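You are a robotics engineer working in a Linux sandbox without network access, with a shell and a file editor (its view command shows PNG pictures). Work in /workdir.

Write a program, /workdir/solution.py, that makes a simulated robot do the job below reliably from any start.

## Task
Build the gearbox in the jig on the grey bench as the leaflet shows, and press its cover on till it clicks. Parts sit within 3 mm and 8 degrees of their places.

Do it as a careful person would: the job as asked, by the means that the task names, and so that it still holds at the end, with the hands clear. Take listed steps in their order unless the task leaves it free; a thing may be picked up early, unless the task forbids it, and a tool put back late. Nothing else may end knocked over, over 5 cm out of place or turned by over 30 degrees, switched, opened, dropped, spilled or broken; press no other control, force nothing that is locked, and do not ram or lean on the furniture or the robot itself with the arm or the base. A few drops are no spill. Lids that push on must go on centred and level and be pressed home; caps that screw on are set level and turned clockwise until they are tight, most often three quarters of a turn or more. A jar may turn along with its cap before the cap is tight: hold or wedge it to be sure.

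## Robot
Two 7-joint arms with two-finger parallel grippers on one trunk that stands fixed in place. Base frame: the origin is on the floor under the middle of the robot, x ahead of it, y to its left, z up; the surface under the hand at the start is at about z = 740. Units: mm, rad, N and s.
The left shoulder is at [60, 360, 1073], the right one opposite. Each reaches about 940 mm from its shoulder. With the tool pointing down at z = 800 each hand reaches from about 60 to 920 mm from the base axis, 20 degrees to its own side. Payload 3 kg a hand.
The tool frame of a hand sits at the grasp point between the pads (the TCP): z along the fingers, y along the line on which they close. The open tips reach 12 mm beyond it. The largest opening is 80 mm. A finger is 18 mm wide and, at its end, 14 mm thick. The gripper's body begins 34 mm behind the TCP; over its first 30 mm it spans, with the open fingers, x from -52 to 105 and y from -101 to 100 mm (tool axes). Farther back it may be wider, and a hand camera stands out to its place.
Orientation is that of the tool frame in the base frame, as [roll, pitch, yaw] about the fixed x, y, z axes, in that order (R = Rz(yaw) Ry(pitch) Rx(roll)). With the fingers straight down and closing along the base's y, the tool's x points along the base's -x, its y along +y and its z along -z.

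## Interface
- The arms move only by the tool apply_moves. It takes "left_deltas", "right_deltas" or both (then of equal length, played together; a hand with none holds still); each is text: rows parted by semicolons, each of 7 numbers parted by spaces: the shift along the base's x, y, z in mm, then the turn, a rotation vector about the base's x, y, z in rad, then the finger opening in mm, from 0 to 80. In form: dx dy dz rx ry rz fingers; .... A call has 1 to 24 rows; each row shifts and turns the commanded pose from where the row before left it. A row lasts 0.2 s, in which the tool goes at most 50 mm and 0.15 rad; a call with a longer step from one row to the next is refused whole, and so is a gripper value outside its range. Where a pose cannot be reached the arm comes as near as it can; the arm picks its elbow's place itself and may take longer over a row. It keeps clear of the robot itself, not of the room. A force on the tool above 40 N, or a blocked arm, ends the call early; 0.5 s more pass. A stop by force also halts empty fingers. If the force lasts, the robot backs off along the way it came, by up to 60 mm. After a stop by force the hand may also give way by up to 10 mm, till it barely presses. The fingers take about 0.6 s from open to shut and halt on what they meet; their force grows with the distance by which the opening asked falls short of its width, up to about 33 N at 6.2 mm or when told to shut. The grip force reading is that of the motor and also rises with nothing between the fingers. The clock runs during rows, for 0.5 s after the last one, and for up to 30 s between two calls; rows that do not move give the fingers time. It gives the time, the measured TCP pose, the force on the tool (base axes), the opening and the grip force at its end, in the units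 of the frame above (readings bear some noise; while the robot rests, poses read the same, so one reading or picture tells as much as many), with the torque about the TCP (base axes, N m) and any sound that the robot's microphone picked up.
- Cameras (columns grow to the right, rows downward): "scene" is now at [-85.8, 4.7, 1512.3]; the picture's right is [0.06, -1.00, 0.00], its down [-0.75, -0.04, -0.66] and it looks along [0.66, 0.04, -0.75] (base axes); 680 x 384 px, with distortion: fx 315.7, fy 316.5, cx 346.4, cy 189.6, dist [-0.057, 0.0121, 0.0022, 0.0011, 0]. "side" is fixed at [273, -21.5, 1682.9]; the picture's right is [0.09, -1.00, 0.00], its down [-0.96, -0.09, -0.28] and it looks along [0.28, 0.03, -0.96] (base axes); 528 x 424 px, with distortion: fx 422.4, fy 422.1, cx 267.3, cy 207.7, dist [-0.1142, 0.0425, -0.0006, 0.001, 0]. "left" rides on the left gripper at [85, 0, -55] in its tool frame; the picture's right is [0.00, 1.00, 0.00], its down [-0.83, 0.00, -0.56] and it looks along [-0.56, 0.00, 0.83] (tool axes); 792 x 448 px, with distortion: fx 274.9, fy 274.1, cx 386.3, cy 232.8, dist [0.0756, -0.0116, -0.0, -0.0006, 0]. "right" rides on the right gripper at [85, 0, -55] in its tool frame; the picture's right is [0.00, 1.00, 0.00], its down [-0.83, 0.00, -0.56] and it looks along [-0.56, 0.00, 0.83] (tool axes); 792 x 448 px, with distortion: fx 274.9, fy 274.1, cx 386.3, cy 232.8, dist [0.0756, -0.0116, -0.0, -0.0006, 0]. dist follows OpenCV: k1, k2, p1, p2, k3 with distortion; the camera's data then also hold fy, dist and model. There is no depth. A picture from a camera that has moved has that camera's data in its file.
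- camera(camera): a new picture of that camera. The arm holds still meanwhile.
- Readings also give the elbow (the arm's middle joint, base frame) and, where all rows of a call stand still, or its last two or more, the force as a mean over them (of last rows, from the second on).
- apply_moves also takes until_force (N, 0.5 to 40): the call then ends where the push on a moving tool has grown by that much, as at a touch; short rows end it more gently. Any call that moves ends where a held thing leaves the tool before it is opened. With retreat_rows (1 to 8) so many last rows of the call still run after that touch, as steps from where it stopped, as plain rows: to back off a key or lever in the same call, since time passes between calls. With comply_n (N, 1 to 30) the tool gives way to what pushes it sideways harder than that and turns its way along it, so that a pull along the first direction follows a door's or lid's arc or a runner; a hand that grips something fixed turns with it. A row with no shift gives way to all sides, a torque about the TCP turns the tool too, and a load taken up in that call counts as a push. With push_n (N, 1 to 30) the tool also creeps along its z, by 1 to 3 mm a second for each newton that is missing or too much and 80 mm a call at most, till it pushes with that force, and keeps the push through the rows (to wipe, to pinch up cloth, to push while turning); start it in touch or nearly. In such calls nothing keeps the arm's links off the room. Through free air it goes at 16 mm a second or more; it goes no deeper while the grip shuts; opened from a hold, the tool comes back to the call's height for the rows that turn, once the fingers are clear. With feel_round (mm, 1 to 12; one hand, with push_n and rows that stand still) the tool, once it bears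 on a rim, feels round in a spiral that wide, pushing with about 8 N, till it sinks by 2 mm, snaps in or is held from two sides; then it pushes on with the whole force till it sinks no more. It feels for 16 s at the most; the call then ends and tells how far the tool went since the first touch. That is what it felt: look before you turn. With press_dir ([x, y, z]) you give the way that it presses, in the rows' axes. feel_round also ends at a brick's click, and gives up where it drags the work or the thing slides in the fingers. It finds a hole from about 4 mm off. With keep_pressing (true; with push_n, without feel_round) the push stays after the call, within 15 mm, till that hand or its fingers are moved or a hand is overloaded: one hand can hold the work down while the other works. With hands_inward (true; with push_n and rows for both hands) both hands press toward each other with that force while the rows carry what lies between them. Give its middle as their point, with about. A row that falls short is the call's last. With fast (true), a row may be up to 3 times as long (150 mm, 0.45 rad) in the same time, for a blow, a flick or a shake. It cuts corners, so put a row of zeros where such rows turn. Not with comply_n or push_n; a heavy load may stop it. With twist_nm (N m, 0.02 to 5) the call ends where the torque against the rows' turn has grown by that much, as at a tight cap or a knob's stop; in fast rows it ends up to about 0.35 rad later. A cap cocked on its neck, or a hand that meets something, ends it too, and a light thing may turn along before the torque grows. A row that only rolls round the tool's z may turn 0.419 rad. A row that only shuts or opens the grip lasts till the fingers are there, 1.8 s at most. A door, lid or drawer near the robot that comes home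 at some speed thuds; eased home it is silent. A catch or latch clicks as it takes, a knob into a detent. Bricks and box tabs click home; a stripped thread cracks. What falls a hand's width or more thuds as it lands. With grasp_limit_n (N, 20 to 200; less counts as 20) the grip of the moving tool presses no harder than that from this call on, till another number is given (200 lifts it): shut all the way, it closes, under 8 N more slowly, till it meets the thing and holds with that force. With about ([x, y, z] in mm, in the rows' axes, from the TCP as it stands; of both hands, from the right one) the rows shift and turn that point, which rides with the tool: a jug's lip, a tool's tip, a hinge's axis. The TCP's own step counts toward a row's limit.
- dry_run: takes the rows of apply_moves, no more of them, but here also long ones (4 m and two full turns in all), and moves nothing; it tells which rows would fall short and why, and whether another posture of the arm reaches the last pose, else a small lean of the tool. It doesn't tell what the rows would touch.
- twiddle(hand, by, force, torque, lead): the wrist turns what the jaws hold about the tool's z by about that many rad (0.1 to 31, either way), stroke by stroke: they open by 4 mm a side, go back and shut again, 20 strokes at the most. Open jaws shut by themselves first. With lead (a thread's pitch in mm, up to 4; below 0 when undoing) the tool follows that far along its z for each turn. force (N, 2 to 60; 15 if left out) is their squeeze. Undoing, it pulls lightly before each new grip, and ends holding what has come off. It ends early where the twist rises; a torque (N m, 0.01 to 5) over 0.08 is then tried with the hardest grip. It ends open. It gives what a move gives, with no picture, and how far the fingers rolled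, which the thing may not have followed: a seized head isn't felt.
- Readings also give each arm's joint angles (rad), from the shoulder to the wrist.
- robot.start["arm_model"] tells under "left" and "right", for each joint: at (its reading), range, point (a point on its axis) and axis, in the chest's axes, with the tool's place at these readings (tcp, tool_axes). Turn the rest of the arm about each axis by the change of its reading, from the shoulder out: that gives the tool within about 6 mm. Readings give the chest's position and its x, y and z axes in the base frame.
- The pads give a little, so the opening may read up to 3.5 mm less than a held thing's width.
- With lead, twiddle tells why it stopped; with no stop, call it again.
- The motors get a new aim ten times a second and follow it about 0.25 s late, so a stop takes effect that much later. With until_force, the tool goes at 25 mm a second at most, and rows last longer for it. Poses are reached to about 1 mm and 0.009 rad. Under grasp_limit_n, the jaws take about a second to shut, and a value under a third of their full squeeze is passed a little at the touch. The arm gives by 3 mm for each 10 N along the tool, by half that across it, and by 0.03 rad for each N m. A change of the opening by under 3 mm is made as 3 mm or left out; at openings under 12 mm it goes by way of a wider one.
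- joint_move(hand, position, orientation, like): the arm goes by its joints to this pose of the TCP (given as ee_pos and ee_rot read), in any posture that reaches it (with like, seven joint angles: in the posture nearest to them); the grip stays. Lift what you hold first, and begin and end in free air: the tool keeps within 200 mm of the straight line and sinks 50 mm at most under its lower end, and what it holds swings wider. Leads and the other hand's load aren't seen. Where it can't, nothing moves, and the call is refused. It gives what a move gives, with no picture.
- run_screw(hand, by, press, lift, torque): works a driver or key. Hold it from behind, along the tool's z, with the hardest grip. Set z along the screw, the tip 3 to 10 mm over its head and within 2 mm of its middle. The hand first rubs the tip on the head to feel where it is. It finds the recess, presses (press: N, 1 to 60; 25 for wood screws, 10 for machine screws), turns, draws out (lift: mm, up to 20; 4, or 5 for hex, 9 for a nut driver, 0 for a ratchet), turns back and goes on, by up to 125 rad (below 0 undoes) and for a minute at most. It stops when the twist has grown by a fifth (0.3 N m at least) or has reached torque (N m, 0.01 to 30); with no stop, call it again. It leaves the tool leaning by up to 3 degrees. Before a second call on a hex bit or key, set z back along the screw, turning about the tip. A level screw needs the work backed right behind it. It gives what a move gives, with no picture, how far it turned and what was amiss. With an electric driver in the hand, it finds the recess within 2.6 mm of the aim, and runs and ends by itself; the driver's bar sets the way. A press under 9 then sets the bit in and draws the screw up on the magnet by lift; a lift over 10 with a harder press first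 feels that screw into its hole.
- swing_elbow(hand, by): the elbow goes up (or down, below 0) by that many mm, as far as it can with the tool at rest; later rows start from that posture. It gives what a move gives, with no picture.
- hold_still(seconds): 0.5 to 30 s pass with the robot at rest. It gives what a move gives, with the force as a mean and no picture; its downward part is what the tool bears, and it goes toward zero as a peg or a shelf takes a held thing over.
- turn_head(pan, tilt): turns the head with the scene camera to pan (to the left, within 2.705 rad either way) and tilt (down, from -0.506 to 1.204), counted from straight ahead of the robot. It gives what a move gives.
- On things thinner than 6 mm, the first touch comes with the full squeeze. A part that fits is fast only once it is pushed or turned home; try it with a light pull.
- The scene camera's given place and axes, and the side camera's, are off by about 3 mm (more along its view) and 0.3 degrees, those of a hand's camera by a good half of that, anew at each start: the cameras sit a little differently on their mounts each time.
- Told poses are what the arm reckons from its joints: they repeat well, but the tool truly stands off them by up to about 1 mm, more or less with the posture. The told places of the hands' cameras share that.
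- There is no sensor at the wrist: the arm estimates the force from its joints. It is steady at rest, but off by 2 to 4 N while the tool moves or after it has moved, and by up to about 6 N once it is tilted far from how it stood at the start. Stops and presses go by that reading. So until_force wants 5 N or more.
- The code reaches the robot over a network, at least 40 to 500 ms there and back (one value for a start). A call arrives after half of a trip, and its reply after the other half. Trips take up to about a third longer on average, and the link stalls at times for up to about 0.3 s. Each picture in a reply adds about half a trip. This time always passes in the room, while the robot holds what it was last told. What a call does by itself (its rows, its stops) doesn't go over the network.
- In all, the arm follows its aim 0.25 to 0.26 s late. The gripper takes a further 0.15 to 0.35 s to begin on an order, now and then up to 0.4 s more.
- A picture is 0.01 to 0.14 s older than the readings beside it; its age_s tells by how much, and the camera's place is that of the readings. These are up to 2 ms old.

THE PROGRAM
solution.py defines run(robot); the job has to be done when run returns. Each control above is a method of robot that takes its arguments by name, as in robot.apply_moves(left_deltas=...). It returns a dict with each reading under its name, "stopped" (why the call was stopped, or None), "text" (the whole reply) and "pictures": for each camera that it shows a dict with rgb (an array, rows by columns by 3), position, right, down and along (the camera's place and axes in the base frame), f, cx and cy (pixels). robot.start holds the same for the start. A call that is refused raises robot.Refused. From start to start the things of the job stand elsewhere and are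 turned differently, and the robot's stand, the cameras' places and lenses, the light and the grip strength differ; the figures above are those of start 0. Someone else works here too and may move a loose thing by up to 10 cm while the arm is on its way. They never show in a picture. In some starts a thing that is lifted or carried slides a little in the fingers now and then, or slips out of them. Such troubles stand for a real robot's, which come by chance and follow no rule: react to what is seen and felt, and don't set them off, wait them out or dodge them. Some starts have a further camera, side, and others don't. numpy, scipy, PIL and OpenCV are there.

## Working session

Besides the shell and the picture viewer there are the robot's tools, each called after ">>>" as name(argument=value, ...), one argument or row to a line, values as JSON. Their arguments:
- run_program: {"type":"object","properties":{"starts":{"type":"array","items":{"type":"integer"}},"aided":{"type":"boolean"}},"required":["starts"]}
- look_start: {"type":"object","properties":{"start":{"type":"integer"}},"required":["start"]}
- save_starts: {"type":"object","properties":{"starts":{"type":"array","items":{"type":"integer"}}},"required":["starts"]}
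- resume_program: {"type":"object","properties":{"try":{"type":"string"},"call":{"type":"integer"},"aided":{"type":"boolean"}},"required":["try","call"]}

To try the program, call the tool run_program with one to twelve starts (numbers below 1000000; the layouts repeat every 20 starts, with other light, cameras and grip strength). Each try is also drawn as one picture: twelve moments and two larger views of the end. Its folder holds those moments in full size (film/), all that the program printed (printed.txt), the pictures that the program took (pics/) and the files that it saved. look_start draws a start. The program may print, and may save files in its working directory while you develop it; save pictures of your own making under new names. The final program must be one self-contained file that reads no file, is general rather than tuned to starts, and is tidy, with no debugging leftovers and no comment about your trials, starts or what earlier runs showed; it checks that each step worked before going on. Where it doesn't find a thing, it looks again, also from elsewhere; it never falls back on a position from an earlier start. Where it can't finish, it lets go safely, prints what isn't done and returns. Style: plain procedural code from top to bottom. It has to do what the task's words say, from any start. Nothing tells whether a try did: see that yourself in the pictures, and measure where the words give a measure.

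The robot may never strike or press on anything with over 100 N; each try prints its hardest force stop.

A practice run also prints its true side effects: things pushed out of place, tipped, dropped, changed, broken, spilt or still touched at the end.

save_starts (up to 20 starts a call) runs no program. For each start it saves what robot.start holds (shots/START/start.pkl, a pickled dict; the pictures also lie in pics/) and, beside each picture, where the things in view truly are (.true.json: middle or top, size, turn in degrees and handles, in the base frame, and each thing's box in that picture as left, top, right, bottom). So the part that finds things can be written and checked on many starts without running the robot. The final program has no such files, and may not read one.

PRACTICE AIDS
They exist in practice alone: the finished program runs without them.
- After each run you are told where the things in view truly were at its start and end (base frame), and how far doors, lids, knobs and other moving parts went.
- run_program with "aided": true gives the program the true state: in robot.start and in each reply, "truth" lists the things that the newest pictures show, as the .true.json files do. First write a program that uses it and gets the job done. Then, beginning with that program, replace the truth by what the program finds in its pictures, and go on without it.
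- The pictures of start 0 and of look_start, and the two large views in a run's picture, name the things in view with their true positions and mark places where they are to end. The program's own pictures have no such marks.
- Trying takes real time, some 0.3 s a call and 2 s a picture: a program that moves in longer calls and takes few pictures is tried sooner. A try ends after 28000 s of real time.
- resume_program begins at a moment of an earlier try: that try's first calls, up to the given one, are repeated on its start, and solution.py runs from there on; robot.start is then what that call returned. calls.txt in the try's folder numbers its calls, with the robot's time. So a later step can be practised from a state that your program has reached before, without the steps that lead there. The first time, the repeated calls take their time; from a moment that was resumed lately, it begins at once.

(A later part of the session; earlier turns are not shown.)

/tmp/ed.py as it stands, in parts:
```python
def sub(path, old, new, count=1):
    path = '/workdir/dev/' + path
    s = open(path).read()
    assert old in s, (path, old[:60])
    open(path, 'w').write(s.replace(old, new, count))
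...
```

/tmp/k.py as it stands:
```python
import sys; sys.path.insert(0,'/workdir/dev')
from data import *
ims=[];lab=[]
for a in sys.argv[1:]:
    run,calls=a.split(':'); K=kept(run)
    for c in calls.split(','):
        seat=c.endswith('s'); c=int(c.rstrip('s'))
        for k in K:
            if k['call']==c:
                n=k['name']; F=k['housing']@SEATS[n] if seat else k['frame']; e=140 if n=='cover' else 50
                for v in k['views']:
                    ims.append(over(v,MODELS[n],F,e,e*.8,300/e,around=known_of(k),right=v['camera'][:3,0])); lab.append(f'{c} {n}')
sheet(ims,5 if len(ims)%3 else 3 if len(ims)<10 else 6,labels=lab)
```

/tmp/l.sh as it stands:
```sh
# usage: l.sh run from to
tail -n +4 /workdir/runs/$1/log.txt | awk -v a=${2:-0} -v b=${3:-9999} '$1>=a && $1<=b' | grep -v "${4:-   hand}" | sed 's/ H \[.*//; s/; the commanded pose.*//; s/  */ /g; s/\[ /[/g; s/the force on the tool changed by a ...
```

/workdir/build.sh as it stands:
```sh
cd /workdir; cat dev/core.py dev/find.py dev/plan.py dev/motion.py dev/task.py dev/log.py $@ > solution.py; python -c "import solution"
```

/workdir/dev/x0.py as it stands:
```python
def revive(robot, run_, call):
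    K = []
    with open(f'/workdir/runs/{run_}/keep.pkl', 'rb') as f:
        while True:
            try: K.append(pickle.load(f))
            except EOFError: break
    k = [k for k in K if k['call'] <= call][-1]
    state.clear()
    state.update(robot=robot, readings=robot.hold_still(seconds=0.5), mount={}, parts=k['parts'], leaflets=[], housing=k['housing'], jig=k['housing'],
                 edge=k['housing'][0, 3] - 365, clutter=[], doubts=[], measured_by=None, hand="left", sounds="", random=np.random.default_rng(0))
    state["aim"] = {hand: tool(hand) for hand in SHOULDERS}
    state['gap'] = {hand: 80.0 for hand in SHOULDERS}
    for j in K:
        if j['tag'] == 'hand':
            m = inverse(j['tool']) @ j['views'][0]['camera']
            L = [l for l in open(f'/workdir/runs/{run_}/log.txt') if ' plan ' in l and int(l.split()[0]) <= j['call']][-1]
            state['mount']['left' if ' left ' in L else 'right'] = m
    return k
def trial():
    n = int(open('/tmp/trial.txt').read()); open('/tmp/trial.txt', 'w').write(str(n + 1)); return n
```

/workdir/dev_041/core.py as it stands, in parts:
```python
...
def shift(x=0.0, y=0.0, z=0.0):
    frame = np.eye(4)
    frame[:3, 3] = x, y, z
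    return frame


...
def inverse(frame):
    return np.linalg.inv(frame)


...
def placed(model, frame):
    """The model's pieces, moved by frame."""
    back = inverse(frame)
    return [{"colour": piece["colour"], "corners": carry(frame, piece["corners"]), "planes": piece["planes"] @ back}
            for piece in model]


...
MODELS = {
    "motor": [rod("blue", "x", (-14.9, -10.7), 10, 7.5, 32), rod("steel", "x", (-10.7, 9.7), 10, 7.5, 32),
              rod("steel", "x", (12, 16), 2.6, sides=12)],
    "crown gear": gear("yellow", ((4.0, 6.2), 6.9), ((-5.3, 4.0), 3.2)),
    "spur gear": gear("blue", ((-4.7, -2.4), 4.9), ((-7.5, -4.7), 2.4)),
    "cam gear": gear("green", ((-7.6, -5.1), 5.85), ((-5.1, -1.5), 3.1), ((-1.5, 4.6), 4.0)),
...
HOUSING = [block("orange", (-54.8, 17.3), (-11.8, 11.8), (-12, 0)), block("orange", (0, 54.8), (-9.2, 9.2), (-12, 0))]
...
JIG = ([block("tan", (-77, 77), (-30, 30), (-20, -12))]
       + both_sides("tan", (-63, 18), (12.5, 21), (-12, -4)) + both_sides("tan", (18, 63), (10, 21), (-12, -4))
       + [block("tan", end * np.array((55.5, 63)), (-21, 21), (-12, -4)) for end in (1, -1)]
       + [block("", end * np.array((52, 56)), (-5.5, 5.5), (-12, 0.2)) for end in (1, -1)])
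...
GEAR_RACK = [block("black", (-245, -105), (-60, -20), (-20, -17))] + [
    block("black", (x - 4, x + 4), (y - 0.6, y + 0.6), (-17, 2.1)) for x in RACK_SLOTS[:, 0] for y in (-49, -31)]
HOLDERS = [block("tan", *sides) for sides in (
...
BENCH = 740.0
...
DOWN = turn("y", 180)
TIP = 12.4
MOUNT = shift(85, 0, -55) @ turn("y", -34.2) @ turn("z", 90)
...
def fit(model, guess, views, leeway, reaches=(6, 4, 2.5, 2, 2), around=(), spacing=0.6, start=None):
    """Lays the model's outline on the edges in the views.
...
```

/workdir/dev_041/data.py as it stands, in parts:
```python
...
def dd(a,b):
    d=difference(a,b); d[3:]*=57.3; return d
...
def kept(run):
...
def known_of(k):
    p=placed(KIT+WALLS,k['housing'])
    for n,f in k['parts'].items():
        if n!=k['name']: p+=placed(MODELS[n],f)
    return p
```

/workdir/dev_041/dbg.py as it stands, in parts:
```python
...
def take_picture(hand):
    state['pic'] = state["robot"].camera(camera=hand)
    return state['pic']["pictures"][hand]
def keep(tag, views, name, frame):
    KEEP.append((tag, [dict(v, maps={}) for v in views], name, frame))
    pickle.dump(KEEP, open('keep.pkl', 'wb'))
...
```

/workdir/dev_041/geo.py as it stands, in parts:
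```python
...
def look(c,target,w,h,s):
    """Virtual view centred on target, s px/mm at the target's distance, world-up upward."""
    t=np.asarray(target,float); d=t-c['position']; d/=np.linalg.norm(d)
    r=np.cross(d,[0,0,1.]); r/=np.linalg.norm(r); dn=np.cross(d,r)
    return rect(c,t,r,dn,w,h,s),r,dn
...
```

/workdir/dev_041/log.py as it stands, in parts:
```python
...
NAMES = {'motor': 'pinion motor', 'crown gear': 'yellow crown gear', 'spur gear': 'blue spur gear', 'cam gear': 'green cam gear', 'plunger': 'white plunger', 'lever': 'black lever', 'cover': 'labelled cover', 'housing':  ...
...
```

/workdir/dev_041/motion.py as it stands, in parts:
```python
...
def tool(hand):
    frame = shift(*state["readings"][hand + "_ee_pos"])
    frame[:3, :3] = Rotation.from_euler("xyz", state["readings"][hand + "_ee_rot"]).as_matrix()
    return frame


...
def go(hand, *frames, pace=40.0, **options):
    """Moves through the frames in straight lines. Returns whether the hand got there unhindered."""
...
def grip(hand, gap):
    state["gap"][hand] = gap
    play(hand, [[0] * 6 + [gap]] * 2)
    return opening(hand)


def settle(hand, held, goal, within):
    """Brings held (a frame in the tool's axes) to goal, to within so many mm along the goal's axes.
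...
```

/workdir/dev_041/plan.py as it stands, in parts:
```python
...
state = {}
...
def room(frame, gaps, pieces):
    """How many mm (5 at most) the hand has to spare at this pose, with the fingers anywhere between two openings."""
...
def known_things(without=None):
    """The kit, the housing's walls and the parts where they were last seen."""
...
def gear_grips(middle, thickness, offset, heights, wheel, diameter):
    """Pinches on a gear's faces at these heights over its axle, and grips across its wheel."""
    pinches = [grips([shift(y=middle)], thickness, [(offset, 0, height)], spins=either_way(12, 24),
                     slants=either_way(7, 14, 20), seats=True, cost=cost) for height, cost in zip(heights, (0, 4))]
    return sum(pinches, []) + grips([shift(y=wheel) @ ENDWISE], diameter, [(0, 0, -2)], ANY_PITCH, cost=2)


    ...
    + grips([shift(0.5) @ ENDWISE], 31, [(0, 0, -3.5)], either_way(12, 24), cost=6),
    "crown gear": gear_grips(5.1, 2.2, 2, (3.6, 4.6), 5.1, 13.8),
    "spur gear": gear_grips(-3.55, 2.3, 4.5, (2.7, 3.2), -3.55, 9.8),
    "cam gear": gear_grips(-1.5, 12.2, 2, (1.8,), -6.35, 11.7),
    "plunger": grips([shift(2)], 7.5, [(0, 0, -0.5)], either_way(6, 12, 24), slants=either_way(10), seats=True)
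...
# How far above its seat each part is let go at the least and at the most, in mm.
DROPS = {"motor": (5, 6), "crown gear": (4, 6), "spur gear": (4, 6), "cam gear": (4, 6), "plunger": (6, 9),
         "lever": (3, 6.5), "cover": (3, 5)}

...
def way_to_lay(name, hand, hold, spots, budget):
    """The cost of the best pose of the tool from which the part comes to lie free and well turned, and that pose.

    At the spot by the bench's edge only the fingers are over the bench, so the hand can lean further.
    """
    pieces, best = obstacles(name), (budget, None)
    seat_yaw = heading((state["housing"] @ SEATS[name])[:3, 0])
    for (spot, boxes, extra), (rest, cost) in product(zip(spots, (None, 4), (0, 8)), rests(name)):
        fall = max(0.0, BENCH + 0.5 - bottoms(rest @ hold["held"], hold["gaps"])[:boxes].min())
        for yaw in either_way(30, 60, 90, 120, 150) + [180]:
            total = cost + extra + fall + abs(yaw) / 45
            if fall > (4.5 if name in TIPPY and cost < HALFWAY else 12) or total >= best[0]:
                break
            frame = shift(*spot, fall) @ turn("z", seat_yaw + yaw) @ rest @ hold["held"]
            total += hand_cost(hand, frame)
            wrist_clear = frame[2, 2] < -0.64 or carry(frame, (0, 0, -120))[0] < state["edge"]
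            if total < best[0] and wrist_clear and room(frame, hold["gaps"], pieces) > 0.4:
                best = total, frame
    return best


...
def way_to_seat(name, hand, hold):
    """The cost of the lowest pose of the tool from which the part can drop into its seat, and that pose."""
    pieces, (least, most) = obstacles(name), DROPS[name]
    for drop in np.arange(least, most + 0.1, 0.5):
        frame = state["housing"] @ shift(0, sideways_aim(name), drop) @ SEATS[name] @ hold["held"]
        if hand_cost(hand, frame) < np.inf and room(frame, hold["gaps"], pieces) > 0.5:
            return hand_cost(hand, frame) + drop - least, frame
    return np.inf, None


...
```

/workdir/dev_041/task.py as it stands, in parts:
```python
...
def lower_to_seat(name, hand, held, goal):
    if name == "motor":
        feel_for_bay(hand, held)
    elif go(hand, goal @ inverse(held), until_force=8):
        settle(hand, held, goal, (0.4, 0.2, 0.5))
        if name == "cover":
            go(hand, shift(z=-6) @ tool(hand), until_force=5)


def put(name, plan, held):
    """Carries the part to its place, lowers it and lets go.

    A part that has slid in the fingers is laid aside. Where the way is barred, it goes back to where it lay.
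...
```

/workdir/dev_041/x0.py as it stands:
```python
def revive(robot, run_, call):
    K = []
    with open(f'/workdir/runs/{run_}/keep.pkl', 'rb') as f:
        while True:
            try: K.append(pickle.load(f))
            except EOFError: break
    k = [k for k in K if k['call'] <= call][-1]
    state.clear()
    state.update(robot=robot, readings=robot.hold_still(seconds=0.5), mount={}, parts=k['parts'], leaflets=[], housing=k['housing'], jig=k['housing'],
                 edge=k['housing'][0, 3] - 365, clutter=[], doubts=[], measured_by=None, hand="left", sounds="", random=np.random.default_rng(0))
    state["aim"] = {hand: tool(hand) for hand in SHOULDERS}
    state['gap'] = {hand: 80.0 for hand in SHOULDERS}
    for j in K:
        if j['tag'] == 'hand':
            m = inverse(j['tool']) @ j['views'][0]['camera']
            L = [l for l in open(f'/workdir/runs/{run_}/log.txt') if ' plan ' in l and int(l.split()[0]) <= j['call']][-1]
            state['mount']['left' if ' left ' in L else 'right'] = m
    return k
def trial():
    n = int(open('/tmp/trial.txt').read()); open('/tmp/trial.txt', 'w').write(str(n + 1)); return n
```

>>> resume_program(
  try="042_start68",
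  call=506,
  aided=true,
)

```text
start 68: the program ran to its end; ended at 725 s after 81 calls; force stops 0; side effects: gb cover is still touched; picture: runs/048_start68/film.png
truly, at the start (base frame, mm): pinion motor middle [679.0, -17.0, 748.0], turned -135.0 degrees; yellow crown gear middle [714.0, 106.0, 745.0], turned 157.0 degrees; blue spur gear middle [575.0, 197.0, 760.0], turned -90.0 degrees; green cam gear middle [575.0, 113.0, 760.0], turned -90.0 degrees; white plunger middle [575.0, -160.0, 757.0], turned 90.0 degrees; black lever middle [625.0, -214.0, 747.0], turned -122.0 degrees; labelled cover middle [736.0, -196.0, 744.0], turned -90.0 degrees; open housing middle [615.0, -20.0, 754.0], turned -90.0 degrees; pond disc middle [600.0, -405.0, 754.0], turned -90.0 degrees; orange fish middle [730.0, -360.0, 759.0], turned -140.0 degrees; orange fish middle [730.0, -404.0, 759.0], turned -90.0 degrees
truly, at the end (base frame, mm): pinion motor middle [616.0, 17.0, 757.0], turned -90.0 degrees; yellow crown gear middle [616.0, -3.0, 758.0], turned -89.0 degrees; blue spur gear middle [616.0, -11.0, 758.0], turned -89.0 degrees; green cam gear middle [616.0, -20.0, 758.0], turned -89.0 degrees; white plunger middle [615.0, -59.0, 754.0], turned 94.0 degrees; black lever middle [621.0, -39.0, 757.0], turned -90.0 degrees; labelled cover middle [615.0, -20.0, 779.0], turned -90.0 degrees; open housing middle [615.0, -20.0, 754.0], turned -90.0 degrees; gearbox leaflet middle [890.0, -53.0, 873.0], turned -89.0 degrees; orange fish middle [730.0, -360.0, 759.0], turned -140.0 degrees; pond disc middle [600.0, -405.0, 754.0], turned -90.0 degrees; orange fish middle [730.0, -404.0, 759.0], turned -90.0 degrees; orange fish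 middle [730.0, -448.0, 759.0], turned -40.0 degrees
down z 8.3 hou[616 -19 -90] plu[615 -55  91] lev[621 -37 -89] mot[616  18 -89]
B 2.0 z 2.3 hou[616 -20 -90] plu[614 -57  89] lev[621 -38 -90] mot[616  17 -89]
force [1.0, 1.8, 1.0]
force [0.2, 0.1, 1.3]
B up z 10.0 hou[615 -20 -90] mot[615  17 -89]
force [2.2, 0.5, 0.9]
A settled z 3.0 hou[616 -20 -90] plu[615 -58  90] lev[621 -38 -89] mot[616  16 -89]
A down z 2.6 hou[615 -20 -90] plu[614 -58  90] mot[615  16 -89]
A touch z 0.8 hou[616 -20 -90] plu[615 -58  90] mot[616  16 -89]
A touch z 0.7 mot[616  17 -89]
A down z 2.9 hou[614 -20 -90] plu[614 -58  93] lev[620 -39 -93] mot[614  17 -90]
A settled z 2.6 lev[620 -38 -93]
A touch z 0.9 hou[616 -20 -90] plu[615 -59  94] lev[621 -39 -90] mot[616  17 -90]
A touch z 0.8 plu[615 -58  94] lev[621 -38 -90]
A down z 2.1 hou[615 -20 -90] plu[615 -59  94] lev[620 -39 -90]
A touch z 0.7 lev[621 -39 -90]
```

```bash
cd /workdir; cat > dev/x.py <<'E'
last = [None]
def show(tag, hand, always=False):
    T = {t['name']: t for t in state['readings']['truth']}
    now = {n: np.r_[T[NAMES[n]]['centre'], T[NAMES[n]]['yaw'], T[NAMES[n]]['tilt']].astype(int)[[0, 1, 2, 3, 4] if n == 'cover' else [0, 1, 3]] for n in ('housing', 'plunger', 'lever', 'cover')}
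    s = ' '.join('%s%s' % (n[:3], now[n]) for n in now if last[0] is None or (always if n == 'cover' else np.any(now[n] != last[0][n])))
    last[0] = now
    if s: print(tag, s)
def run(robot):
    k = revive(robot, '042_start68', 506); hand = 'right'; name = 'cover'
    state['gap'][hand] = 20
    held = inverse(k['tool']) @ k['frame']
    take_picture(hand)
    H = state['housing']
    go(hand, H @ shift(z=8) @ inverse(held), until_force=8); show('down', hand)
    for du, dv in ((0, 0), (-1.2, 0), (1.2, 0), (0, 1.2), (0, -1.2), (-1.5, 1), (2, 0), (0, 2)):
        settle(hand, held, H @ shift(du, dv, 4.5), (0.3, 0.2, 0.5)); show('  settled', hand)
        grip(hand, 30); show('OPEN %s %s' % (du, dv), hand, True)
        go(hand, H @ shift(z=1.3) @ inverse(held)); settle(hand, held, H @ shift(z=1.3), (0.3, 0.2, 0.3))
        grip(hand, 20); show('  regrip', hand)
        go(hand, H @ shift(z=8) @ inverse(held), pace=2); show('  up', hand)
E
sh build.sh dev/x0.py dev/x.py
```

```text
(no output)
```

>>> resume_program(
  try="042_start68",
  call=506,
  aided=true,
)

```text
start 68: the program ran to its end; ended at 826 s after 181 calls; force stops 0; side effects: gb cover is still touched; picture: runs/049_start68/film.png
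truly, at the start (base frame, mm): pinion motor middle [679.0, -17.0, 748.0], turned -135.0 degrees; yellow crown gear middle [714.0, 106.0, 745.0], turned 157.0 degrees; blue spur gear middle [575.0, 197.0, 760.0], turned -90.0 degrees; green cam gear middle [575.0, 113.0, 760.0], turned -90.0 degrees; white plunger middle [575.0, -160.0, 757.0], turned 90.0 degrees; black lever middle [625.0, -214.0, 747.0], turned -122.0 degrees; labelled cover middle [736.0, -196.0, 744.0], turned -90.0 degrees; open housing middle [615.0, -20.0, 754.0], turned -90.0 degrees; pond disc middle [600.0, -405.0, 754.0], turned -90.0 degrees; orange fish middle [730.0, -360.0, 759.0], turned -140.0 degrees; orange fish middle [730.0, -404.0, 759.0], turned -90.0 degrees
truly, at the end (base frame, mm): pinion motor middle [616.0, 17.0, 757.0], turned -91.0 degrees; yellow crown gear middle [614.0, -2.0, 758.0], turned -91.0 degrees; blue spur gear middle [615.0, -10.0, 758.0], turned -91.0 degrees; green cam gear middle [615.0, -19.0, 758.0], turned -89.0 degrees; white plunger middle [614.0, -55.0, 754.0], turned 101.0 degrees; black lever middle [620.0, -37.0, 757.0], turned -94.0 degrees; labelled cover middle [615.0, -20.0, 774.0], turned -92.0 degrees; open housing middle [615.0, -20.0, 754.0], turned -90.0 degrees; gearbox leaflet middle [890.0, -53.0, 873.0], turned -89.0 degrees; orange fish middle [730.0, -360.0, 759.0], turned -140.0 degrees; pond disc middle [600.0, -405.0, 754.0], turned -90.0 degrees; orange fish middle [730.0, -404.0, 759.0], turned -90.0 degrees; orange fish middle [730.0, -448.0, 759.0], turned -40.0 degrees
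down hou[616 -19 -90] plu[615 -55  91] lev[621 -37 -89] cov[616 -21 773 -90   1]
OPEN 0 0 hou[615 -20 -90] lev[621 -37 -90] cov[616 -20 766 -90   0]
OPEN -1.2 0 hou[616 -19 -90] plu[615 -54  91] cov[615 -19 766 -90   0]
  regrip plu[616 -54  91]
OPEN 1.2 0 hou[616 -20 -90] plu[616 -55  91] cov[616 -20 766 -89   0]
OPEN 0 1.2 hou[615 -20 -90] plu[615 -55  95] lev[621 -38 -90] cov[615 -20 766 -89   0]
  regrip hou[616 -20 -90]
  settled lev[621 -38 -93]
OPEN 0 -1.2 hou[615 -20 -91] plu[614 -55  94] lev[620 -38 -90] cov[615 -20 766 -90   0]
  regrip hou[615 -20 -90] plu[615 -55  94]
  up hou[616 -20 -90] plu[615 -55  95] lev[621 -38 -90]
OPEN -1.5 1 hou[615 -19 -90] plu[616 -54  96] lev[621 -37 -89] cov[615 -19 766 -90   0]
  regrip lev[621 -37 -90]
  settled plu[615 -54  96] lev[621 -37 -92]
OPEN 2 0 hou[615 -20 -90] plu[615 -55  96] lev[620 -38 -91] cov[615 -20 766 -90   0]
OPEN 0 2 cov[618 -21 767 -90   3]
  regrip plu[614 -55 101] lev[620 -37 -94]
```

```bash
cd /workdir; cat > /tmp/c2.py <<'E'
import sys,glob; sys.path.insert(0,'/workdir/dev')
from data import *
np.set_printoptions(precision=1,suppress=True,linewidth=200)
for f in sorted(sum((glob.glob(f'/workdir/runs/{a}*/keep.pkl') for a in sys.argv[1:]),[])):
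    run=f.split('/')[-2]; K=kept(run)
    if K[-1]['name']!='cover' or len(K)<3 or K[-2]['tag']!='hand': continue
    a,b=K[-2],K[-1]
    e=dd(b['housing'],b['frame'])
    if abs(e[0])>5: continue
    v=a['views'][0]; H=a['housing']
    seen,s=fit(MODELS['cover'],a['frame'],[v],(2,1,2,1,1,1),around=known_of(a),spacing=.6)
    around=placed(JIG,H)+placed(MODELS['cover'],seen)+[p for n,F in a['parts'].items() if n!='cover' for p in placed(MODELS[n],F)]
    H2,s2=fit(HOUSING,H,[v],(2,2,.01,.01,.01,1),around=around,spacing=1)
    print(run,'after',e[[0,1,5]],'inhand',dd(a['frame'],seen),'%.2f'%s,'H',dd(H,H2)[[0,1,5]],'%.2f'%s2, 'at',dd(H,a['frame'])[[0,1,2]])
E
OMP_NUM_THREADS=1 python /tmp/c2.py 036 040 042; python /tmp/k.py 042_start68:506,518 042_start71:517,529 >/dev/null; grep -n "hand" runs/042_start71/log.txt | tail -2 | cut -c1-60
```

```text
036_start54 after [ 0.1  0.4 -0.1] inhand [-0.4  0.   0.  -0.2  0.2 -0.1] 0.96 H [ 0.9 -0.1 -0.1] 0.59 at [-0.5  0.2 15.1]
036_start55 after [-1.1 -0.9 -1.8] inhand [-0.3 -0.4  0.5 -3.1  0.1  0. ] 0.97 H [ 0.2  0.1 -0.3] 1.00 at [ 0.  -0.6 14.4]
036_start57 after [-0.6  0.4 -0.1] inhand [-0.3 -0.   0.5 -0.2  0.3 -0.1] 0.97 H [ 0.6 -0.2 -0.1] 0.63 at [ 0.3 -0.2 14.8]
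036_start58 after [ 0.6  0.3 -0.2] inhand [-0.1 -0.1  0.6 -0.4  0.1  0. ] 0.97 H [ 0.7 -0.  -0.1] 0.56 at [ 0.8 -0.5 15. ]
036_start59 after [ 0.1  0.3 -0.2] inhand [-0.  -0.1  0.5 -0.2  0.3 -0.1] 0.97 H [ 0.5  0.2 -0.3] 0.94 at [-0.6 -0.7 15.6]
040_start40 after [0.5 0.7 0.3] inhand [-0.1 -0.1  0.2 -0.8  0.2  0.3] 0.97 H [ 0.9 -0.2 -0.1] 0.63 at [-0.2  0.1 14.6]
040_start43 after [-0.8  0.3  0.2] inhand [-0.   0.3 -0.1  2.1  0.7  0.1] 0.97 H [ 0.8  0.1 -0. ] 0.64 at [-0.9 -0.1 15.1]
040_start44 after [-0.   0.5 -0.2] inhand [-0.2  0.   0.8  0.1  0.4 -0. ] 0.97 H [ 0.2  0.2 -0.1] 0.60 at [ 1.  -0.3 15. ]
040_start45 after [-0.2 -0.6  0.8] inhand [-0.1 -0.  -0.  -0.3 -0.2 -0.3] 0.96 H [ 0.7 -0.1 -0.2] 0.98 at [ 0.5 -0.7 15.5]
040_start51 after [-0.9 -0.1  0.1] inhand [-0.3  0.4 -0.3  1.9 -0.1  0.4] 0.93 H [ 0.3 -0.  -0.2] 0.58 at [ 0.  -0.9 14.3]
040_start52 after [-0.4  0.5 -0. ] inhand [ 0.1 -0.1 -0.1 -0.2  0.1 -0.1] 0.91 H [-2.  0. -0.] 0.83 at [ 0.3  0.5 14.6]
040_start53 after [-0.5  0.   0.2] inhand [-0.1 -0.2 -0.4 -0.6  0.1 -0.3] 0.96 H [ 0.1  0.3 -0.4] 0.98 at [-0.8 -0.1 15.2]
042_start60 after [ 0.1  1.2 -1.4] inhand [-0.4 -0.  -0.1 -0.7  0.8 -0.2] 0.97 H [ 0.6 -0.  -0. ] 0.57 at [ 0.3  0.5 15.2]
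042_start62 after [-0.3  0.3 -0.1] inhand [-0.3 -0.   1.1  0.1  0.2  0.1] 0.97 H [ 1. -0. -0.] 0.76 at [-0.4  0.3 14.8]
042_start63 after [-0.3 -0.1  0.7] inhand [-0.2 -0.2 -0.5 -1.1  0.4  0.4] 0.97 H [0.5 0.1 0.3] 0.94 at [-0.2  0.7 15.4]
042_start64 after [-0.7  0.9  0. ] inhand [-0.4  0.1 -0.5  0.7  0.5 -0. ] 0.96 H [ 0.7 -0.5  0.3] 1.00 at [-0.6  0.5 14.8]
042_start66 after [ 0.1  0.7 -0.1] inhand [-0.3 -0.   0.6 -0.2  0.3  0.1] 0.97 H [ 0.3 -0.3  0.3] 0.95 at [-0.   0.4 14.5]
042_start68 after [ 1.2  0.3 -0.1] inhand [ 1.  -0.   0.  -0.2  1.3 -0. ] 0.99 H [ 0.4 -0.  -0.1] 0.50 at [ 0.2 -0.4 14.7]
042_start69 after [0.1 0.1 0.4] inhand [-0.2 -0.  -0.3 -0.4  0.2  0.1] 0.91 H [-0.6 -0.2  0. ] 0.54 at [-0.2 -0.6 15.3]
042_start71 after [ 0.  -1.  -0.3] inhand [-0.3  0.2  0.1  1.5  0.5 -0.1] 0.96 H [ 0.3  0.1 -0.3] 0.97 at [-0.2 -0.1 13.8]
69: 520  661 !! apply_moves {'until_force': 5} stopped in ro
71: 532  677 !! apply_moves {'until_force': 5} stopped in ro
```

```bash
cd /tmp; cat > /tmp/e.py <<'E'
from ed import *
sub('core.py','TIP = 12.4','TIP = 12.0')
sub('core.py','(y - 0.6, y + 0.6), (-17, 2.1))','(y - 0.6, y + 0.6), (-17, 1.8))')
sub('plan.py','gear_grips(5.1, 2.2, 2, (3.6, 4.6), 5.1, 13.8)','gear_grips(5.1, 2.2, 2, (4.0, 4.8), 5.1, 13.8)')
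sub('plan.py','gear_grips(-3.55, 2.3, 4.5, (2.7, 3.2), -3.55, 9.8)','gear_grips(-3.55, 2.3, 4.5, (2.7,), -3.55, 9.8)')
sub('plan.py','gear_grips(-1.5, 12.2, 2, (1.8,), -6.35, 11.7)','gear_grips(-1.5, 12.2, 2, (1.3,), -6.35, 11.7)')
sub('plan.py','''DROPS = {"motor": (5, 6), "crown gear": (4, 6), "spur gear": (4, 6), "cam gear": (4, 6), "plunger": (6, 9),
         "lever": (3, 6.5), "cover": (3, 5)}''','''DROPS = {"motor": (6.2, 6.2), "crown gear": (4, 6.5), "spur gear": (4, 6.5), "cam gear": (4, 6.5), "plunger": (6, 9.5),
         "lever": (3, 7), "cover": (4, 5)}''')
sub('plan.py','room(frame, hold["gaps"], pieces) > 0.5:\n            return hand_cost','room(frame, hold["gaps"], pieces) > 0.9:\n            return hand_cost')
sub('plan.py','fall = max(0.0, BENCH + 0.5 - bottoms','fall = max(0.0, BENCH + 0.9 - bottoms')
sub('task.py','''    elif go(hand, goal @ inverse(held), until_force=8):
        settle(hand, held, goal, (0.4, 0.2, 0.5))
        if name == "cover":
            go(hand, shift(z=-6) @ tool(hand), until_force=5)
''','''        return
    if name == "cover":
        seen, share = fit(MODELS[name], tool(hand) @ held, [look(hand)], (2, 0.3, 2, 0.3, 1, 0.3), around=known_things(name))
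        held = inverse(tool(hand)) @ seen if share > 0.7 else held
    if go(hand, goal @ inverse(held), until_force=8):
        settle(hand, held, goal, (0.4, 0.2, 0.5))
''')
E
python /tmp/e.py; cd /workdir; OMP_NUM_THREADS=1 python /tmp/p.py $(seq 0 19) 2>&1 | cut -c1-170
```

```text
0 0.7 
    cam gear: RELAY 18.7 left w(11.7, 17.7) take yaw -1 tilt 0/0 room 1.7 strain 0.00 put [491. -20. 756.] yaw 0 tilt 0/0
1 1.1 
    motor: RELAY 19.5 left w(20, 26) take yaw -92 tilt 0/11 room 1.3 strain 0.00 put [545. -13. 759.] yaw -89 tilt 0/12
    cam gear: RELAY 18.5 left w(11.7, 17.7) take yaw 0 tilt 0/0 room 1.7 strain 0.00 put [541. -20. 756.] yaw 0 tilt 0/0
    lever: RELAY 17.7 right w(6.4, 12.4) take yaw 59 tilt 24/0 room 4.4 strain 0.00 put [553. -23. 760.] yaw -29 tilt 24/0
2 1.1 
    cam gear: RELAY 18.6 left w(11.7, 17.7) take yaw 0 tilt 0/0 room 1.4 strain 0.00 put [541.  30. 756.] yaw 0 tilt 0/0
3 0.8 
    cam gear: RELAY 18.7 left w(11.7, 17.7) take yaw -1 tilt 0/0 room 1.4 strain 0.00 put [ 591. -120.  756.] yaw 0 tilt 0/0
4 1.6 
    crown gear: RELAY 18.0 left w(13.8, 19.8) take yaw -193 tilt 2/0 room 4.4 strain 0.00 put [556.  30. 756.] yaw 0 tilt 24/0
    cam gear: RELAY 18.3 left w(11.7, 17.7) take yaw 0 tilt 0/0 room 0.8 strain 0.00 put [541.  30. 756.] yaw 0 tilt 0/0
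    cover: RELAY 26.2 right w(72.1, 78.1) take yaw 0 tilt -6/0 room 1.0 strain 0.12 put [491.  49. 759.] yaw 0 tilt -27/0
5 2.5 
    cam gear: RELAY 18.4 left w(11.7, 17.7) take yaw 0 tilt 0/0 room 1.6 strain 0.00 put [491. -20. 756.] yaw 0 tilt 0/0
    lever: RELAY 24.2 left w(28.6, 34.6) take yaw -22 tilt 24/2 room 2.1 strain 0.00 put [485. -27. 756.] yaw 3 tilt -24/0
6 3.9 
    motor: RELAY 17.4 right w(20, 26) take yaw -257 tilt 0/0 room 5.0 strain 0.00 put [500. -22. 758.] yaw -29 tilt 0/0
    cam gear: RELAY 18.4 left w(11.7, 17.7) take yaw 0 tilt 0/0 room 1.8 strain 0.00 put [491. -20. 756.] yaw 0 tilt 0/0
    lever: RELAY 75.4 right w(13, 19) take yaw 33 tilt -2/-1 room 0.3 strain 0.00 put [494. -13. 754.] yaw -270 tilt 0/0
    cover: RELAY 20.0 right w(72.1, 78.1) take yaw 2 tilt -8/0 room 2.2 strain 0.00 put [445.  -1. 756.] yaw 0 tilt -9/0
7 0.8 
    cam gear: RELAY 18.5 left w(11.7, 17.7) take yaw 0 tilt 0/0 room 1.5 strain 0.00 put [ 491. -120.  756.] yaw 0 tilt 0/0
8 1.0 
    cam gear: RELAY 18.4 left w(11.7, 17.7) take yaw 0 tilt 0/0 room 1.4 strain 0.00 put [491. -20. 756.] yaw 0 tilt 0/0
    cover: RELAY 20.0 right w(72.1, 78.1) take yaw 0 tilt 8/0 room 2.1 strain 0.00 put [409.  -1. 756.] yaw 0 tilt 8/0
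9 0.7 
    cam gear: RELAY 18.4 left w(11.7, 17.7) take yaw 0 tilt 0/0 room 1.8 strain 0.00 put [461.  -0. 756.] yaw 0 tilt 0/0
    cover: RELAY 20.4 right w(72.1, 78.1) take yaw -184 tilt 27/0 room 3.0 strain 0.00 put [441.  49. 758.] yaw -180 tilt 26/0
10 3.7 
    crown gear: RELAY 20.1 left w(13.8, 19.8) take yaw -143 tilt 20/0 room 2.5 strain 0.00 put [607.  86. 756.] yaw 30 tilt 41/0
    cam gear: RELAY 18.4 left w(11.7, 17.7) take yaw 0 tilt 0/0 room 1.6 strain 0.00 put [591.  80. 756.] yaw 0 tilt 0/0
    lever: RELAY 23.8 right w(28.6, 34.6) take yaw -3 tilt 1/0 room 2.4 strain 0.00 put [605.  74. 760.] yaw -180 tilt 0/0
11 1.6 
    cam gear: RELAY 18.6 left w(11.7, 17.7) take yaw 0 tilt 0/0 room 1.5 strain 0.00 put [541.  30. 756.] yaw 0 tilt 0/0
    lever: seat 13.0 left w(6.4, 12.4) take yaw 3 tilt 13/-9 room 3.6 strain 0.73 put [670.  18. 775.] yaw -89 tilt -12/0
12 1.3 
    cam gear: RELAY 18.4 left w(11.7, 17.7) take yaw 0 tilt 0/0 room 1.8 strain 0.00 put [591.  30. 756.] yaw 0 tilt 0/0
    lever: RELAY 18.0 right w(6.4, 12.4) take yaw -194 tilt -1/0 room 5.0 strain 0.00 put [597.  28. 761.] yaw -270 tilt -1/0
    cover: RELAY 20.2 right w(72.1, 78.1) take yaw 0 tilt -19/0 room 3.1 strain 0.00 put [543.  49. 757.] yaw 0 tilt -18/0
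13 1.2 
    crown gear: RELAY 18.0 right w(13.8, 19.8) take yaw -15 tilt 3/0 room 3.7 strain 0.00 put [505. -20. 757.] yaw -180 tilt -18/0
    cam gear: RELAY 18.4 left w(11.7, 17.7) take yaw 0 tilt 0/0 room 1.5 strain 0.00 put [491. -20. 756.] yaw 0 tilt 0/0
    lever: seat 12.5 left w(6.4, 12.4) take yaw 39 tilt 19/-7 room 2.7 strain 0.79 put [620. -33. 774.] yaw -89 tilt -6/0
14 0.9 
    cam gear: RELAY 18.5 left w(11.7, 17.7) take yaw 0 tilt 0/0 room 1.8 strain 0.00 put [491. -20. 756.] yaw 0 tilt 0/0
15 0.8 
    cam gear: RELAY 18.6 left w(11.7, 17.7) take yaw 0 tilt 0/0 room 1.0 strain 0.00 put [461.  10. 756.] yaw 0 tilt 0/0
16 1.6 
    crown gear: RELAY 18.0 left w(13.8, 19.8) take yaw -125 tilt -4/0 room 3.3 strain 0.01 put [605. -20. 757.] yaw 0 tilt 17/0
    cam gear: RELAY 18.4 left w(11.7, 17.7) take yaw 0 tilt 0/0 room 1.0 strain 0.00 put [591. -20. 756.] yaw 0 tilt 0/0
    lever: seat 10.1 left w(6.4, 12.4) take yaw -137 tilt 14/7 room 2.2 strain 0.30 put [720. -32. 775.] yaw -89 tilt -12/0
17 2.0 
    motor: RELAY 17.3 right w(20, 26) take yaw 70 tilt 0/0 room 5.0 strain 0.00 put [ 465. -109.  758.] yaw -29 tilt 0/0
    crown gear: seat 16.3 right w(2.2, 8.2) take yaw -77 tilt -22/-3 room 4.6 strain 0.95 put [ 620. -104.  778.] yaw -270 tilt 0/0
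    cam gear: RELAY 18.6 left w(11.7, 17.7) take yaw 0 tilt 0/0 room 1.8 strain 0.00 put [ 491. -100.  756.] yaw 0 tilt 0/0
    lever: seat 11.9 left w(6.4, 12.4) take yaw 48 tilt 18/0 room 5.0 strain 0.89 put [ 620. -133.  774.] yaw -89 tilt -6/0
    cover: RELAY 20.2 right w(72.1, 78.1) take yaw -12 tilt 17/0 room 2.1 strain 0.00 put [ 411. -101.  757.] yaw 0 tilt 17/0
18 1.0 
    cam gear: RELAY 18.5 left w(11.7, 17.7) take yaw 0 tilt 0/0 room 1.5 strain 0.00 put [511. -50. 756.] yaw 0 tilt 0/0
    lever: seat 12.0 right w(6.4, 12.4) take yaw -75 tilt -25/0 room 4.0 strain 0.96 put [670. -35. 774.] yaw -270 tilt 0/0
    cover: RELAY 20.5 right w(72.1, 78.1) take yaw -4 tilt -18/0 room 2.4 strain 0.18 put [493.  -1. 757.] yaw 0 tilt -18/0
19 0.9 
    motor: RELAY 22.0 right w(31, 37) take yaw 15 tilt 0/0 room 2.8 strain 0.00 put [497. -20. 756.] yaw 0 tilt 0/0
    cam gear: RELAY 18.5 left w(11.7, 17.7) take yaw 0 tilt 0/0 room 1.8 strain 0.00 put [491. -20. 756.] yaw 0 tilt 0/0
    cover: RELAY 28.1 right w(72.1, 78.1) take yaw -3 tilt -14/0 room 2.7 strain 0.00 put [322.  -1. 760.] yaw 0 tilt -45/0
```

```bash
cd /workdir; sh /tmp/l.sh 040_start45 480 700 xxx | head -50; OMP_NUM_THREADS=1 python /tmp/k.py 040_start45:506,508,507,505,504 042_start65:549; grep -n "look lever" runs/040_start45/log.txt | head -1 | cut -c1-30
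```

```text
 485 720 look lever left ['0.72'] at [578.9 47.1 747. ] moved [-0.2 -0. -0.3 -1.4 -1.8 -1.3] T[-0.1 -0.1 0.6] y-133 t53
 485 720 .. search ['lever'] True
 494 731 look lever left ['0.77', '0.73'] at [578.5 47.2 747.3] moved [0.1 -0.5 -0.1 -1.5 0.3 1.4] T[0.2 -0.2 0.4] y-133 t53
 496 731 plan lever left RELAY c23.2 (28.6, 34.6) take [572.6 42.1 761.5] y-19 p26 r4 put [484.8 -27.2 756.2] y6 p-24 r0 drop -8.4
 499 760 hand [0.2 0.1 0.4] [0. 0.1 0. ] 0.85 gap 34.6 T[0.2 -0.2 0.4] y-133 t53 
 517 782 .. take ['lever'] None
 527 799 look lever left ['0.83', '0.78'] at [578. 48.9 746.5] moved [-0.6 -0.1 -1.8 -1.9 -2. 1. ] T[0.6 -0.7 1.2] y-131 t56
 529 799 plan lever left RELAY c24.0 (28.6, 34.6) take [571.9 43.6 760.6] y162 p-25 r-4 put [484.5 -27.2 755.7] y-173 p26 r0 drop -8.2
 532 820 hand [0.4 0.3 -0.6] [0. 0. -0.] 0.46 gap 34.6 T[0.6 -0.7 1.2] y-131 t56 
 538 828 .. take ['lever'] None
 549 849 look lever right ['0.63', '0.58'] at [579.7 50.2 747.4] moved [-2.3 -0. 0.6 1. 0. -1.9] T[-1. -0. 0.2] y-132 t56
 551 849 plan lever right RELAY c23.3 (28.6, 34.6) take [574.3 45.2 761.9] y-18 p28 r2 put [484.8 -27.2 756.2] y6 p-24 r0 drop -8.4
 554 872 hand [0.1 -0.2 0.4] [0. -0.1 -0. ] 0.68 gap 34.6 T[-1. -0. 0.2] y-132 t56 
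 559 880 .. take ['lever'] None
 569 898 look lever right ['0.11', '0.97'] at [533.1 64.8 743.5] moved [20.9 -26.6 -35.5 -31.3 -144.2 42.5] T[-0.2 0.6 -0.4] y17 t90
 576 921 look lever right ['0.90'] at [533. 64.9 743.5] moved [-0.2 -0.1 0.1 -0.3 -1.2 1.3] T[-0. 0.4 -0.3] y17 t90
 578 921 plan lever right RELAY c68.3 (13, 19) take [527.5 60.2 754.2] y-163 p-2 r0 put [495.1 -13. 754.1] y90 p0 r0 drop -14.6
 581 928 hand [0.5 0.2 0.5] [-0. -0. -0.] 0.83 gap 18.5 T[-0. 0.4 -0.3] y17 t90 
 589 937 hand [0.1 0.5 0.6] [-0. 0.1 0. ] 0.46 gap 12.2 T[0.2 0. -0.2] y16 t87 
 592 944 hand [0.1 0.4 0.5] [-0. 0.3 0. ] 0.98 gap 12.2 T[-0.8 -1.4 -0. ] y-90 t88 
 604 966 look lever right ['0.93'] at [499.1 -20.4 744. ] moved [0.7 -1.1 0.1 0.5 -0.3 5.3] T[-1.4 0.4 -0.6] y-90 t89
 606 966 plan lever right RELAY c46.8 (28.6, 34.6) take [503.3 -25.3 756.9] y25 p45 r1 put [299.8 -25.2 755.9] y-2 p-42 r0 drop -4.8
 609 977 hand [0.4 -0.4 0.1] [-0.1 0.3 0. ] 0.74 gap 34.6 T[-1.4 0.4 -0.6] y-90 t89 
 624 994 hand [0.1 -0.1 0.1] [-0.1 0.2 0. ] 0.70 gap 27.3 T[-1.4 0.4 -0.6] y-91 t89 
 628 1003 hand [0. -0.4 0.5] [0.1 0.2 0.1] 0.98 gap 27.3 T[-0.3 -0.2 -0.6] y-92 t26 
 647 1030 look lever right ['0.98'] at [313.7 -19.7 750. ] moved [1.4 0.9 -3.1 2.4 -2.7 -1.4] T[-0.6 0.1 -0.4] y-92 t25
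 649 1030 plan lever right seat c1.3 (6.4, 12.4) take [313.1 -26.3 760.7] y87 p-22 r-1 put [621.4 -34.2 774.6] y89 p0 r0 drop 4.0
 652 1036 hand [-0.3 0.1 1.6] [-0.1 0. -0.1] 0.99 gap 12.2 T[-0.6 0.1 -0.4] y-92 t25 
 658 1043 hand [-0. 0. 0.9] [-0.1 0. 0. ] 0.99 gap 5.6 T[-1.3 0.1 -0.4] y-91 t24 
 661 1048 hand [-0.1 -0.9 0.7] [-0. 0. 0.1] 0.94 gap 5.6 T[-0.3 0.4 -2.7] y-89 t3 Hagain [1.2 0.2 0.2] 0.97
 674 1066 look lever right ['0.75', '0.69'] SEAT [-0.6 0.2 -0.1 3.1 -0. 0.6] T[-1.2 -0.2 -0.6] y-90 t0
 681 1084 look motor right ['0.85'] SEAT [-0.9 0.5 -0.1 0.1 -3.5 -0.5] T[-0.5 0.7 -1.1] y-90 t0
 688 1093 look crown gear right ['0.80', '0.76'] SEAT [-0.5 -0.7 0.1 -1.9 -0.3 -0.4] T[-0.2 -0.5 -1.2] y-92 t22
 695 1107 look spur gear right ['0.92'] SEAT [-0.7 0.5 -0.4 -1.3 -0.3 2.9] T[-0.3 -0. -0.6] y-88 t22
57: 447  638 look lever left [
```

```bash
cd /workdir; OMP_NUM_THREADS=1 python /tmp/k.py 040_start45:494,499 042_start65:549,516; grep -n "lever" runs/040_start45/log.txt | head -8 | cut -c1-170; grep ready runs/040_start45/log.txt runs/042_start65/log.txt
```

```text
4:  39   49 ready ['lever'] 4
57: 447  638 look lever left ['0.47'] at [738.2 113.1 751.2] moved [-8.   1.1  3.3 -2.6 -3.6  1.4] T[-166.1  -65.4   -3.2] y-133 t53 H [616.2 -19.6 761.4]
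58: 447  638 .. look_at ['lever', 'left'] False
59: 478  710 look lever left ['0.46'] at [741.3  98.  746.8] moved [ -0.7  -0.7   0.6   1.5 -14.3   5.4] T[-169.4  -50.3    1. ] y-133 t53 H [616.2 -19.6 761.4]
60: 478  710 .. look_at ['lever', 'left', 0] False
61: 485  720 look lever left ['0.72'] at [578.9  47.1 747. ] moved [-0.2 -0.  -0.3 -1.4 -1.8 -1.3] T[-0.1 -0.1  0.6] y-133 t53 H [616.2 -19.6 761.4]
62: 485  720 .. search ['lever'] True
63: 494  731 look lever left ['0.77', '0.73'] at [578.5  47.2 747.3] moved [ 0.1 -0.5 -0.1 -1.5  0.3  1.4] T[ 0.2 -0.2  0.4] y-133 t53 H [616.2 -19.6 761.4]
runs/040_start45/log.txt:  39   49 ready ['lever'] 4
runs/042_start65/log.txt:  39   55 ready [] 4
```

View /tmp/a.png

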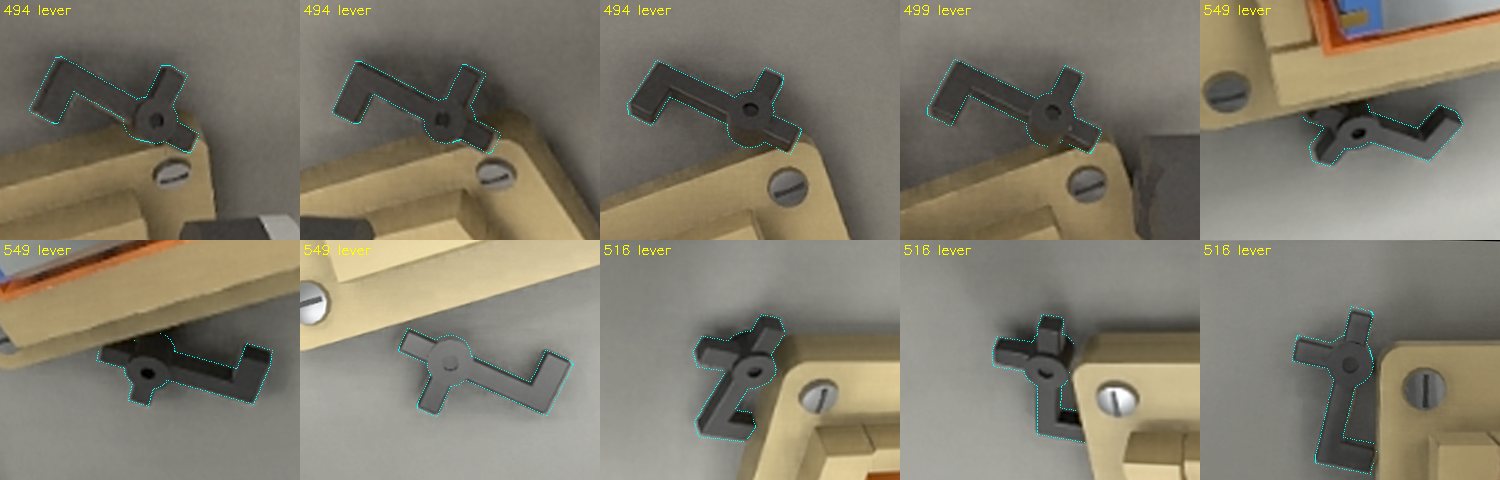

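```bash
cd /workdir; for r in 042_start67 042_start70 042_start61; do echo $r; sh /tmp/l.sh $r | tail -9; done; grep -n "cam" runs/040_start53/log.txt | cut -c1-150 | head -12
```

```text
042_start67
 114 202 plan crown gear left seat c3.8 (2.2, 8.2) take [720.7 17.3 760.8] y162 p11 r15 put [620.5 -104.2 777.3] y-89 p0 r0 drop 4.0
 144 249 look crown gear left ['0.94'] SEAT [0.4 0.2 0.4 -2.1 0. -0.3] T[0.4 -0.6 0. ] y-90 t22
 160 271 look spur gear left ['0.98'] at [574.7 97.9 760.2] moved [-0.4 -0.8 0.4 -0.8 0. 0.2] T[0.3 -0.9 -0.2] y-90 t0
 162 271 plan spur gear left seat c7.1 (2.3, 8.3) take [570.9 93.4 775.7] y-89 p0 r1 put [612. -115.1 777.1] y-89 p0 r0 drop 4.0
 173 290 .. take ['spur gear'] None
 190 317 look spur gear right ['0.48', '0.90'] at [576.4 98.2 752.9] moved [-0.3 1.6 -7.4 46. -5.6 -12.4] T[-0.4 -0.2 0.1] y-108 t47
 190 317 NO PLAN spur gear
 190 317 .. nudge ['spur gear'] False
 192 333 end 779
042_start70
 141 207 plan crown gear left seat c0.3 (2.2, 8.2) take [600. 75.9 762.1] y-62 p0 r21 put [720.3 96.4 778.1] y-90 p0 r0 drop 4.0
 179 251 look crown gear left ['0.90'] SEAT [-0.3 -0.2 0.7 -2.2 0.2 -0.5] T[0.1 -0.6 -0.8] y-90 t22
 195 268 look spur gear left ['1.00'] at [675. 297.5 760.9] moved [-0.4 -0.5 0.4 -2. 0.1 2.5] T[0. -0.5 -0.9] y-90 t0
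 197 268 plan spur gear left seat c7.1 (2.3, 8.3) take [671.1 292.9 776.4] y-89 p0 r1 put [711.7 85.2 777.6] y-90 p0 r0 drop 4.0
 215 290 .. take ['spur gear'] None
 224 298 look spur gear left ['0.18', '0.81'] at [679.6 297. 754.6] moved [0.4 4.5 -6.4 60. -1.5 -2.5] T[0.4 -0. -0.6] y-90 t62
 224 298 NO PLAN spur gear
 224 298 .. nudge ['spur gear'] False
 226 311 end 733
042_start61
 198 273 plan cam gear left RELAY c17.4 (11.7, 17.7) take [618.1 113. 770.7] y0 p0 r0 put [541.7 -20. 756.7] y0 p0 r0 drop -11.8
 230 314 look cam gear left ['0.92'] at [549.1 -20.3 744.6] moved [-0.2 1.2 -2. -10.9 0.2 -0.8] T[0.9 0.3 -0.6] y-94 t18
 232 314 plan cam gear left seat c0.1 (12.2, 18.2) take [550.2 -22.4 758.8] y-91 p0 r-10 put [662.8 -21.4 776.1] y-90 p0 r0 drop 4.0
 244 329 !!  {} stopped in row 7 (left hand): the held thing left the tool
 244 331 .. travel ['left', 'cam gear'] False
 255 343 look cam gear left ['0.42', '0.80'] SEAT [0.3 -3.9 0.1 -59.9 1.7 -3. ] T[0.6 -0.6 -0.4] y-93 t60
 255 343 NO PLAN cam gear
 255 343 .. nudge ['cam gear'] False
 257 356 end 904
28: 242  327 look cam gear left ['0.94'] at [574.9 112.9 760.2] moved [-0.4  0.4 -0.9 -2.  -0.  -0.3] T[ 0.1  0.1 -0.2] y-90 t0 H [614.8 -20.4 760.2]
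29: 244  327 plan cam gear left RELAY c17.3 (11.7, 17.7) take [568.6 112.9 770.6] y0 p0 r0 put [497.7 -20.  756.7] y0 p0 r0 drop -11.7
33: 275  366 look cam gear left ['0.85', '0.80'] at [504.2 -21.5 744.6] moved [  1.2   1.2  -1.7 -10.5  -0.    1.4] T[-0.2  0.5  0.4] y-90 t15 H [614.
34: 277  366 plan cam gear left seat c0.1 (12.2, 18.2) take [505.4 -23.4 758.9] y-88 p0 r-10 put [613.3 -21.7 776.2] y-90 p0 r0 drop 4.0
38: 313  413 look cam gear left ['0.99'] SEAT [ 0.3  0.1  0.1  0.8 -0.1  0. ] T[ 0.2  0.  -0.1] y-90 t22 H [614.7 -20.2 760.2]
54: 428  552 look cam gear left ['0.99'] SEAT [ 0.1 -0.1  0.4  1.3 -0.1 -0. ] T[ 0.3 -0.3 -0.6] y-90 t22 H [614.8 -20.1 760.4]
```

```bash
cd /workdir; OMP_NUM_THREADS=1 python /tmp/k.py 042_start67:190 042_start70:224 042_start61:255
```

```text
(no output)
```

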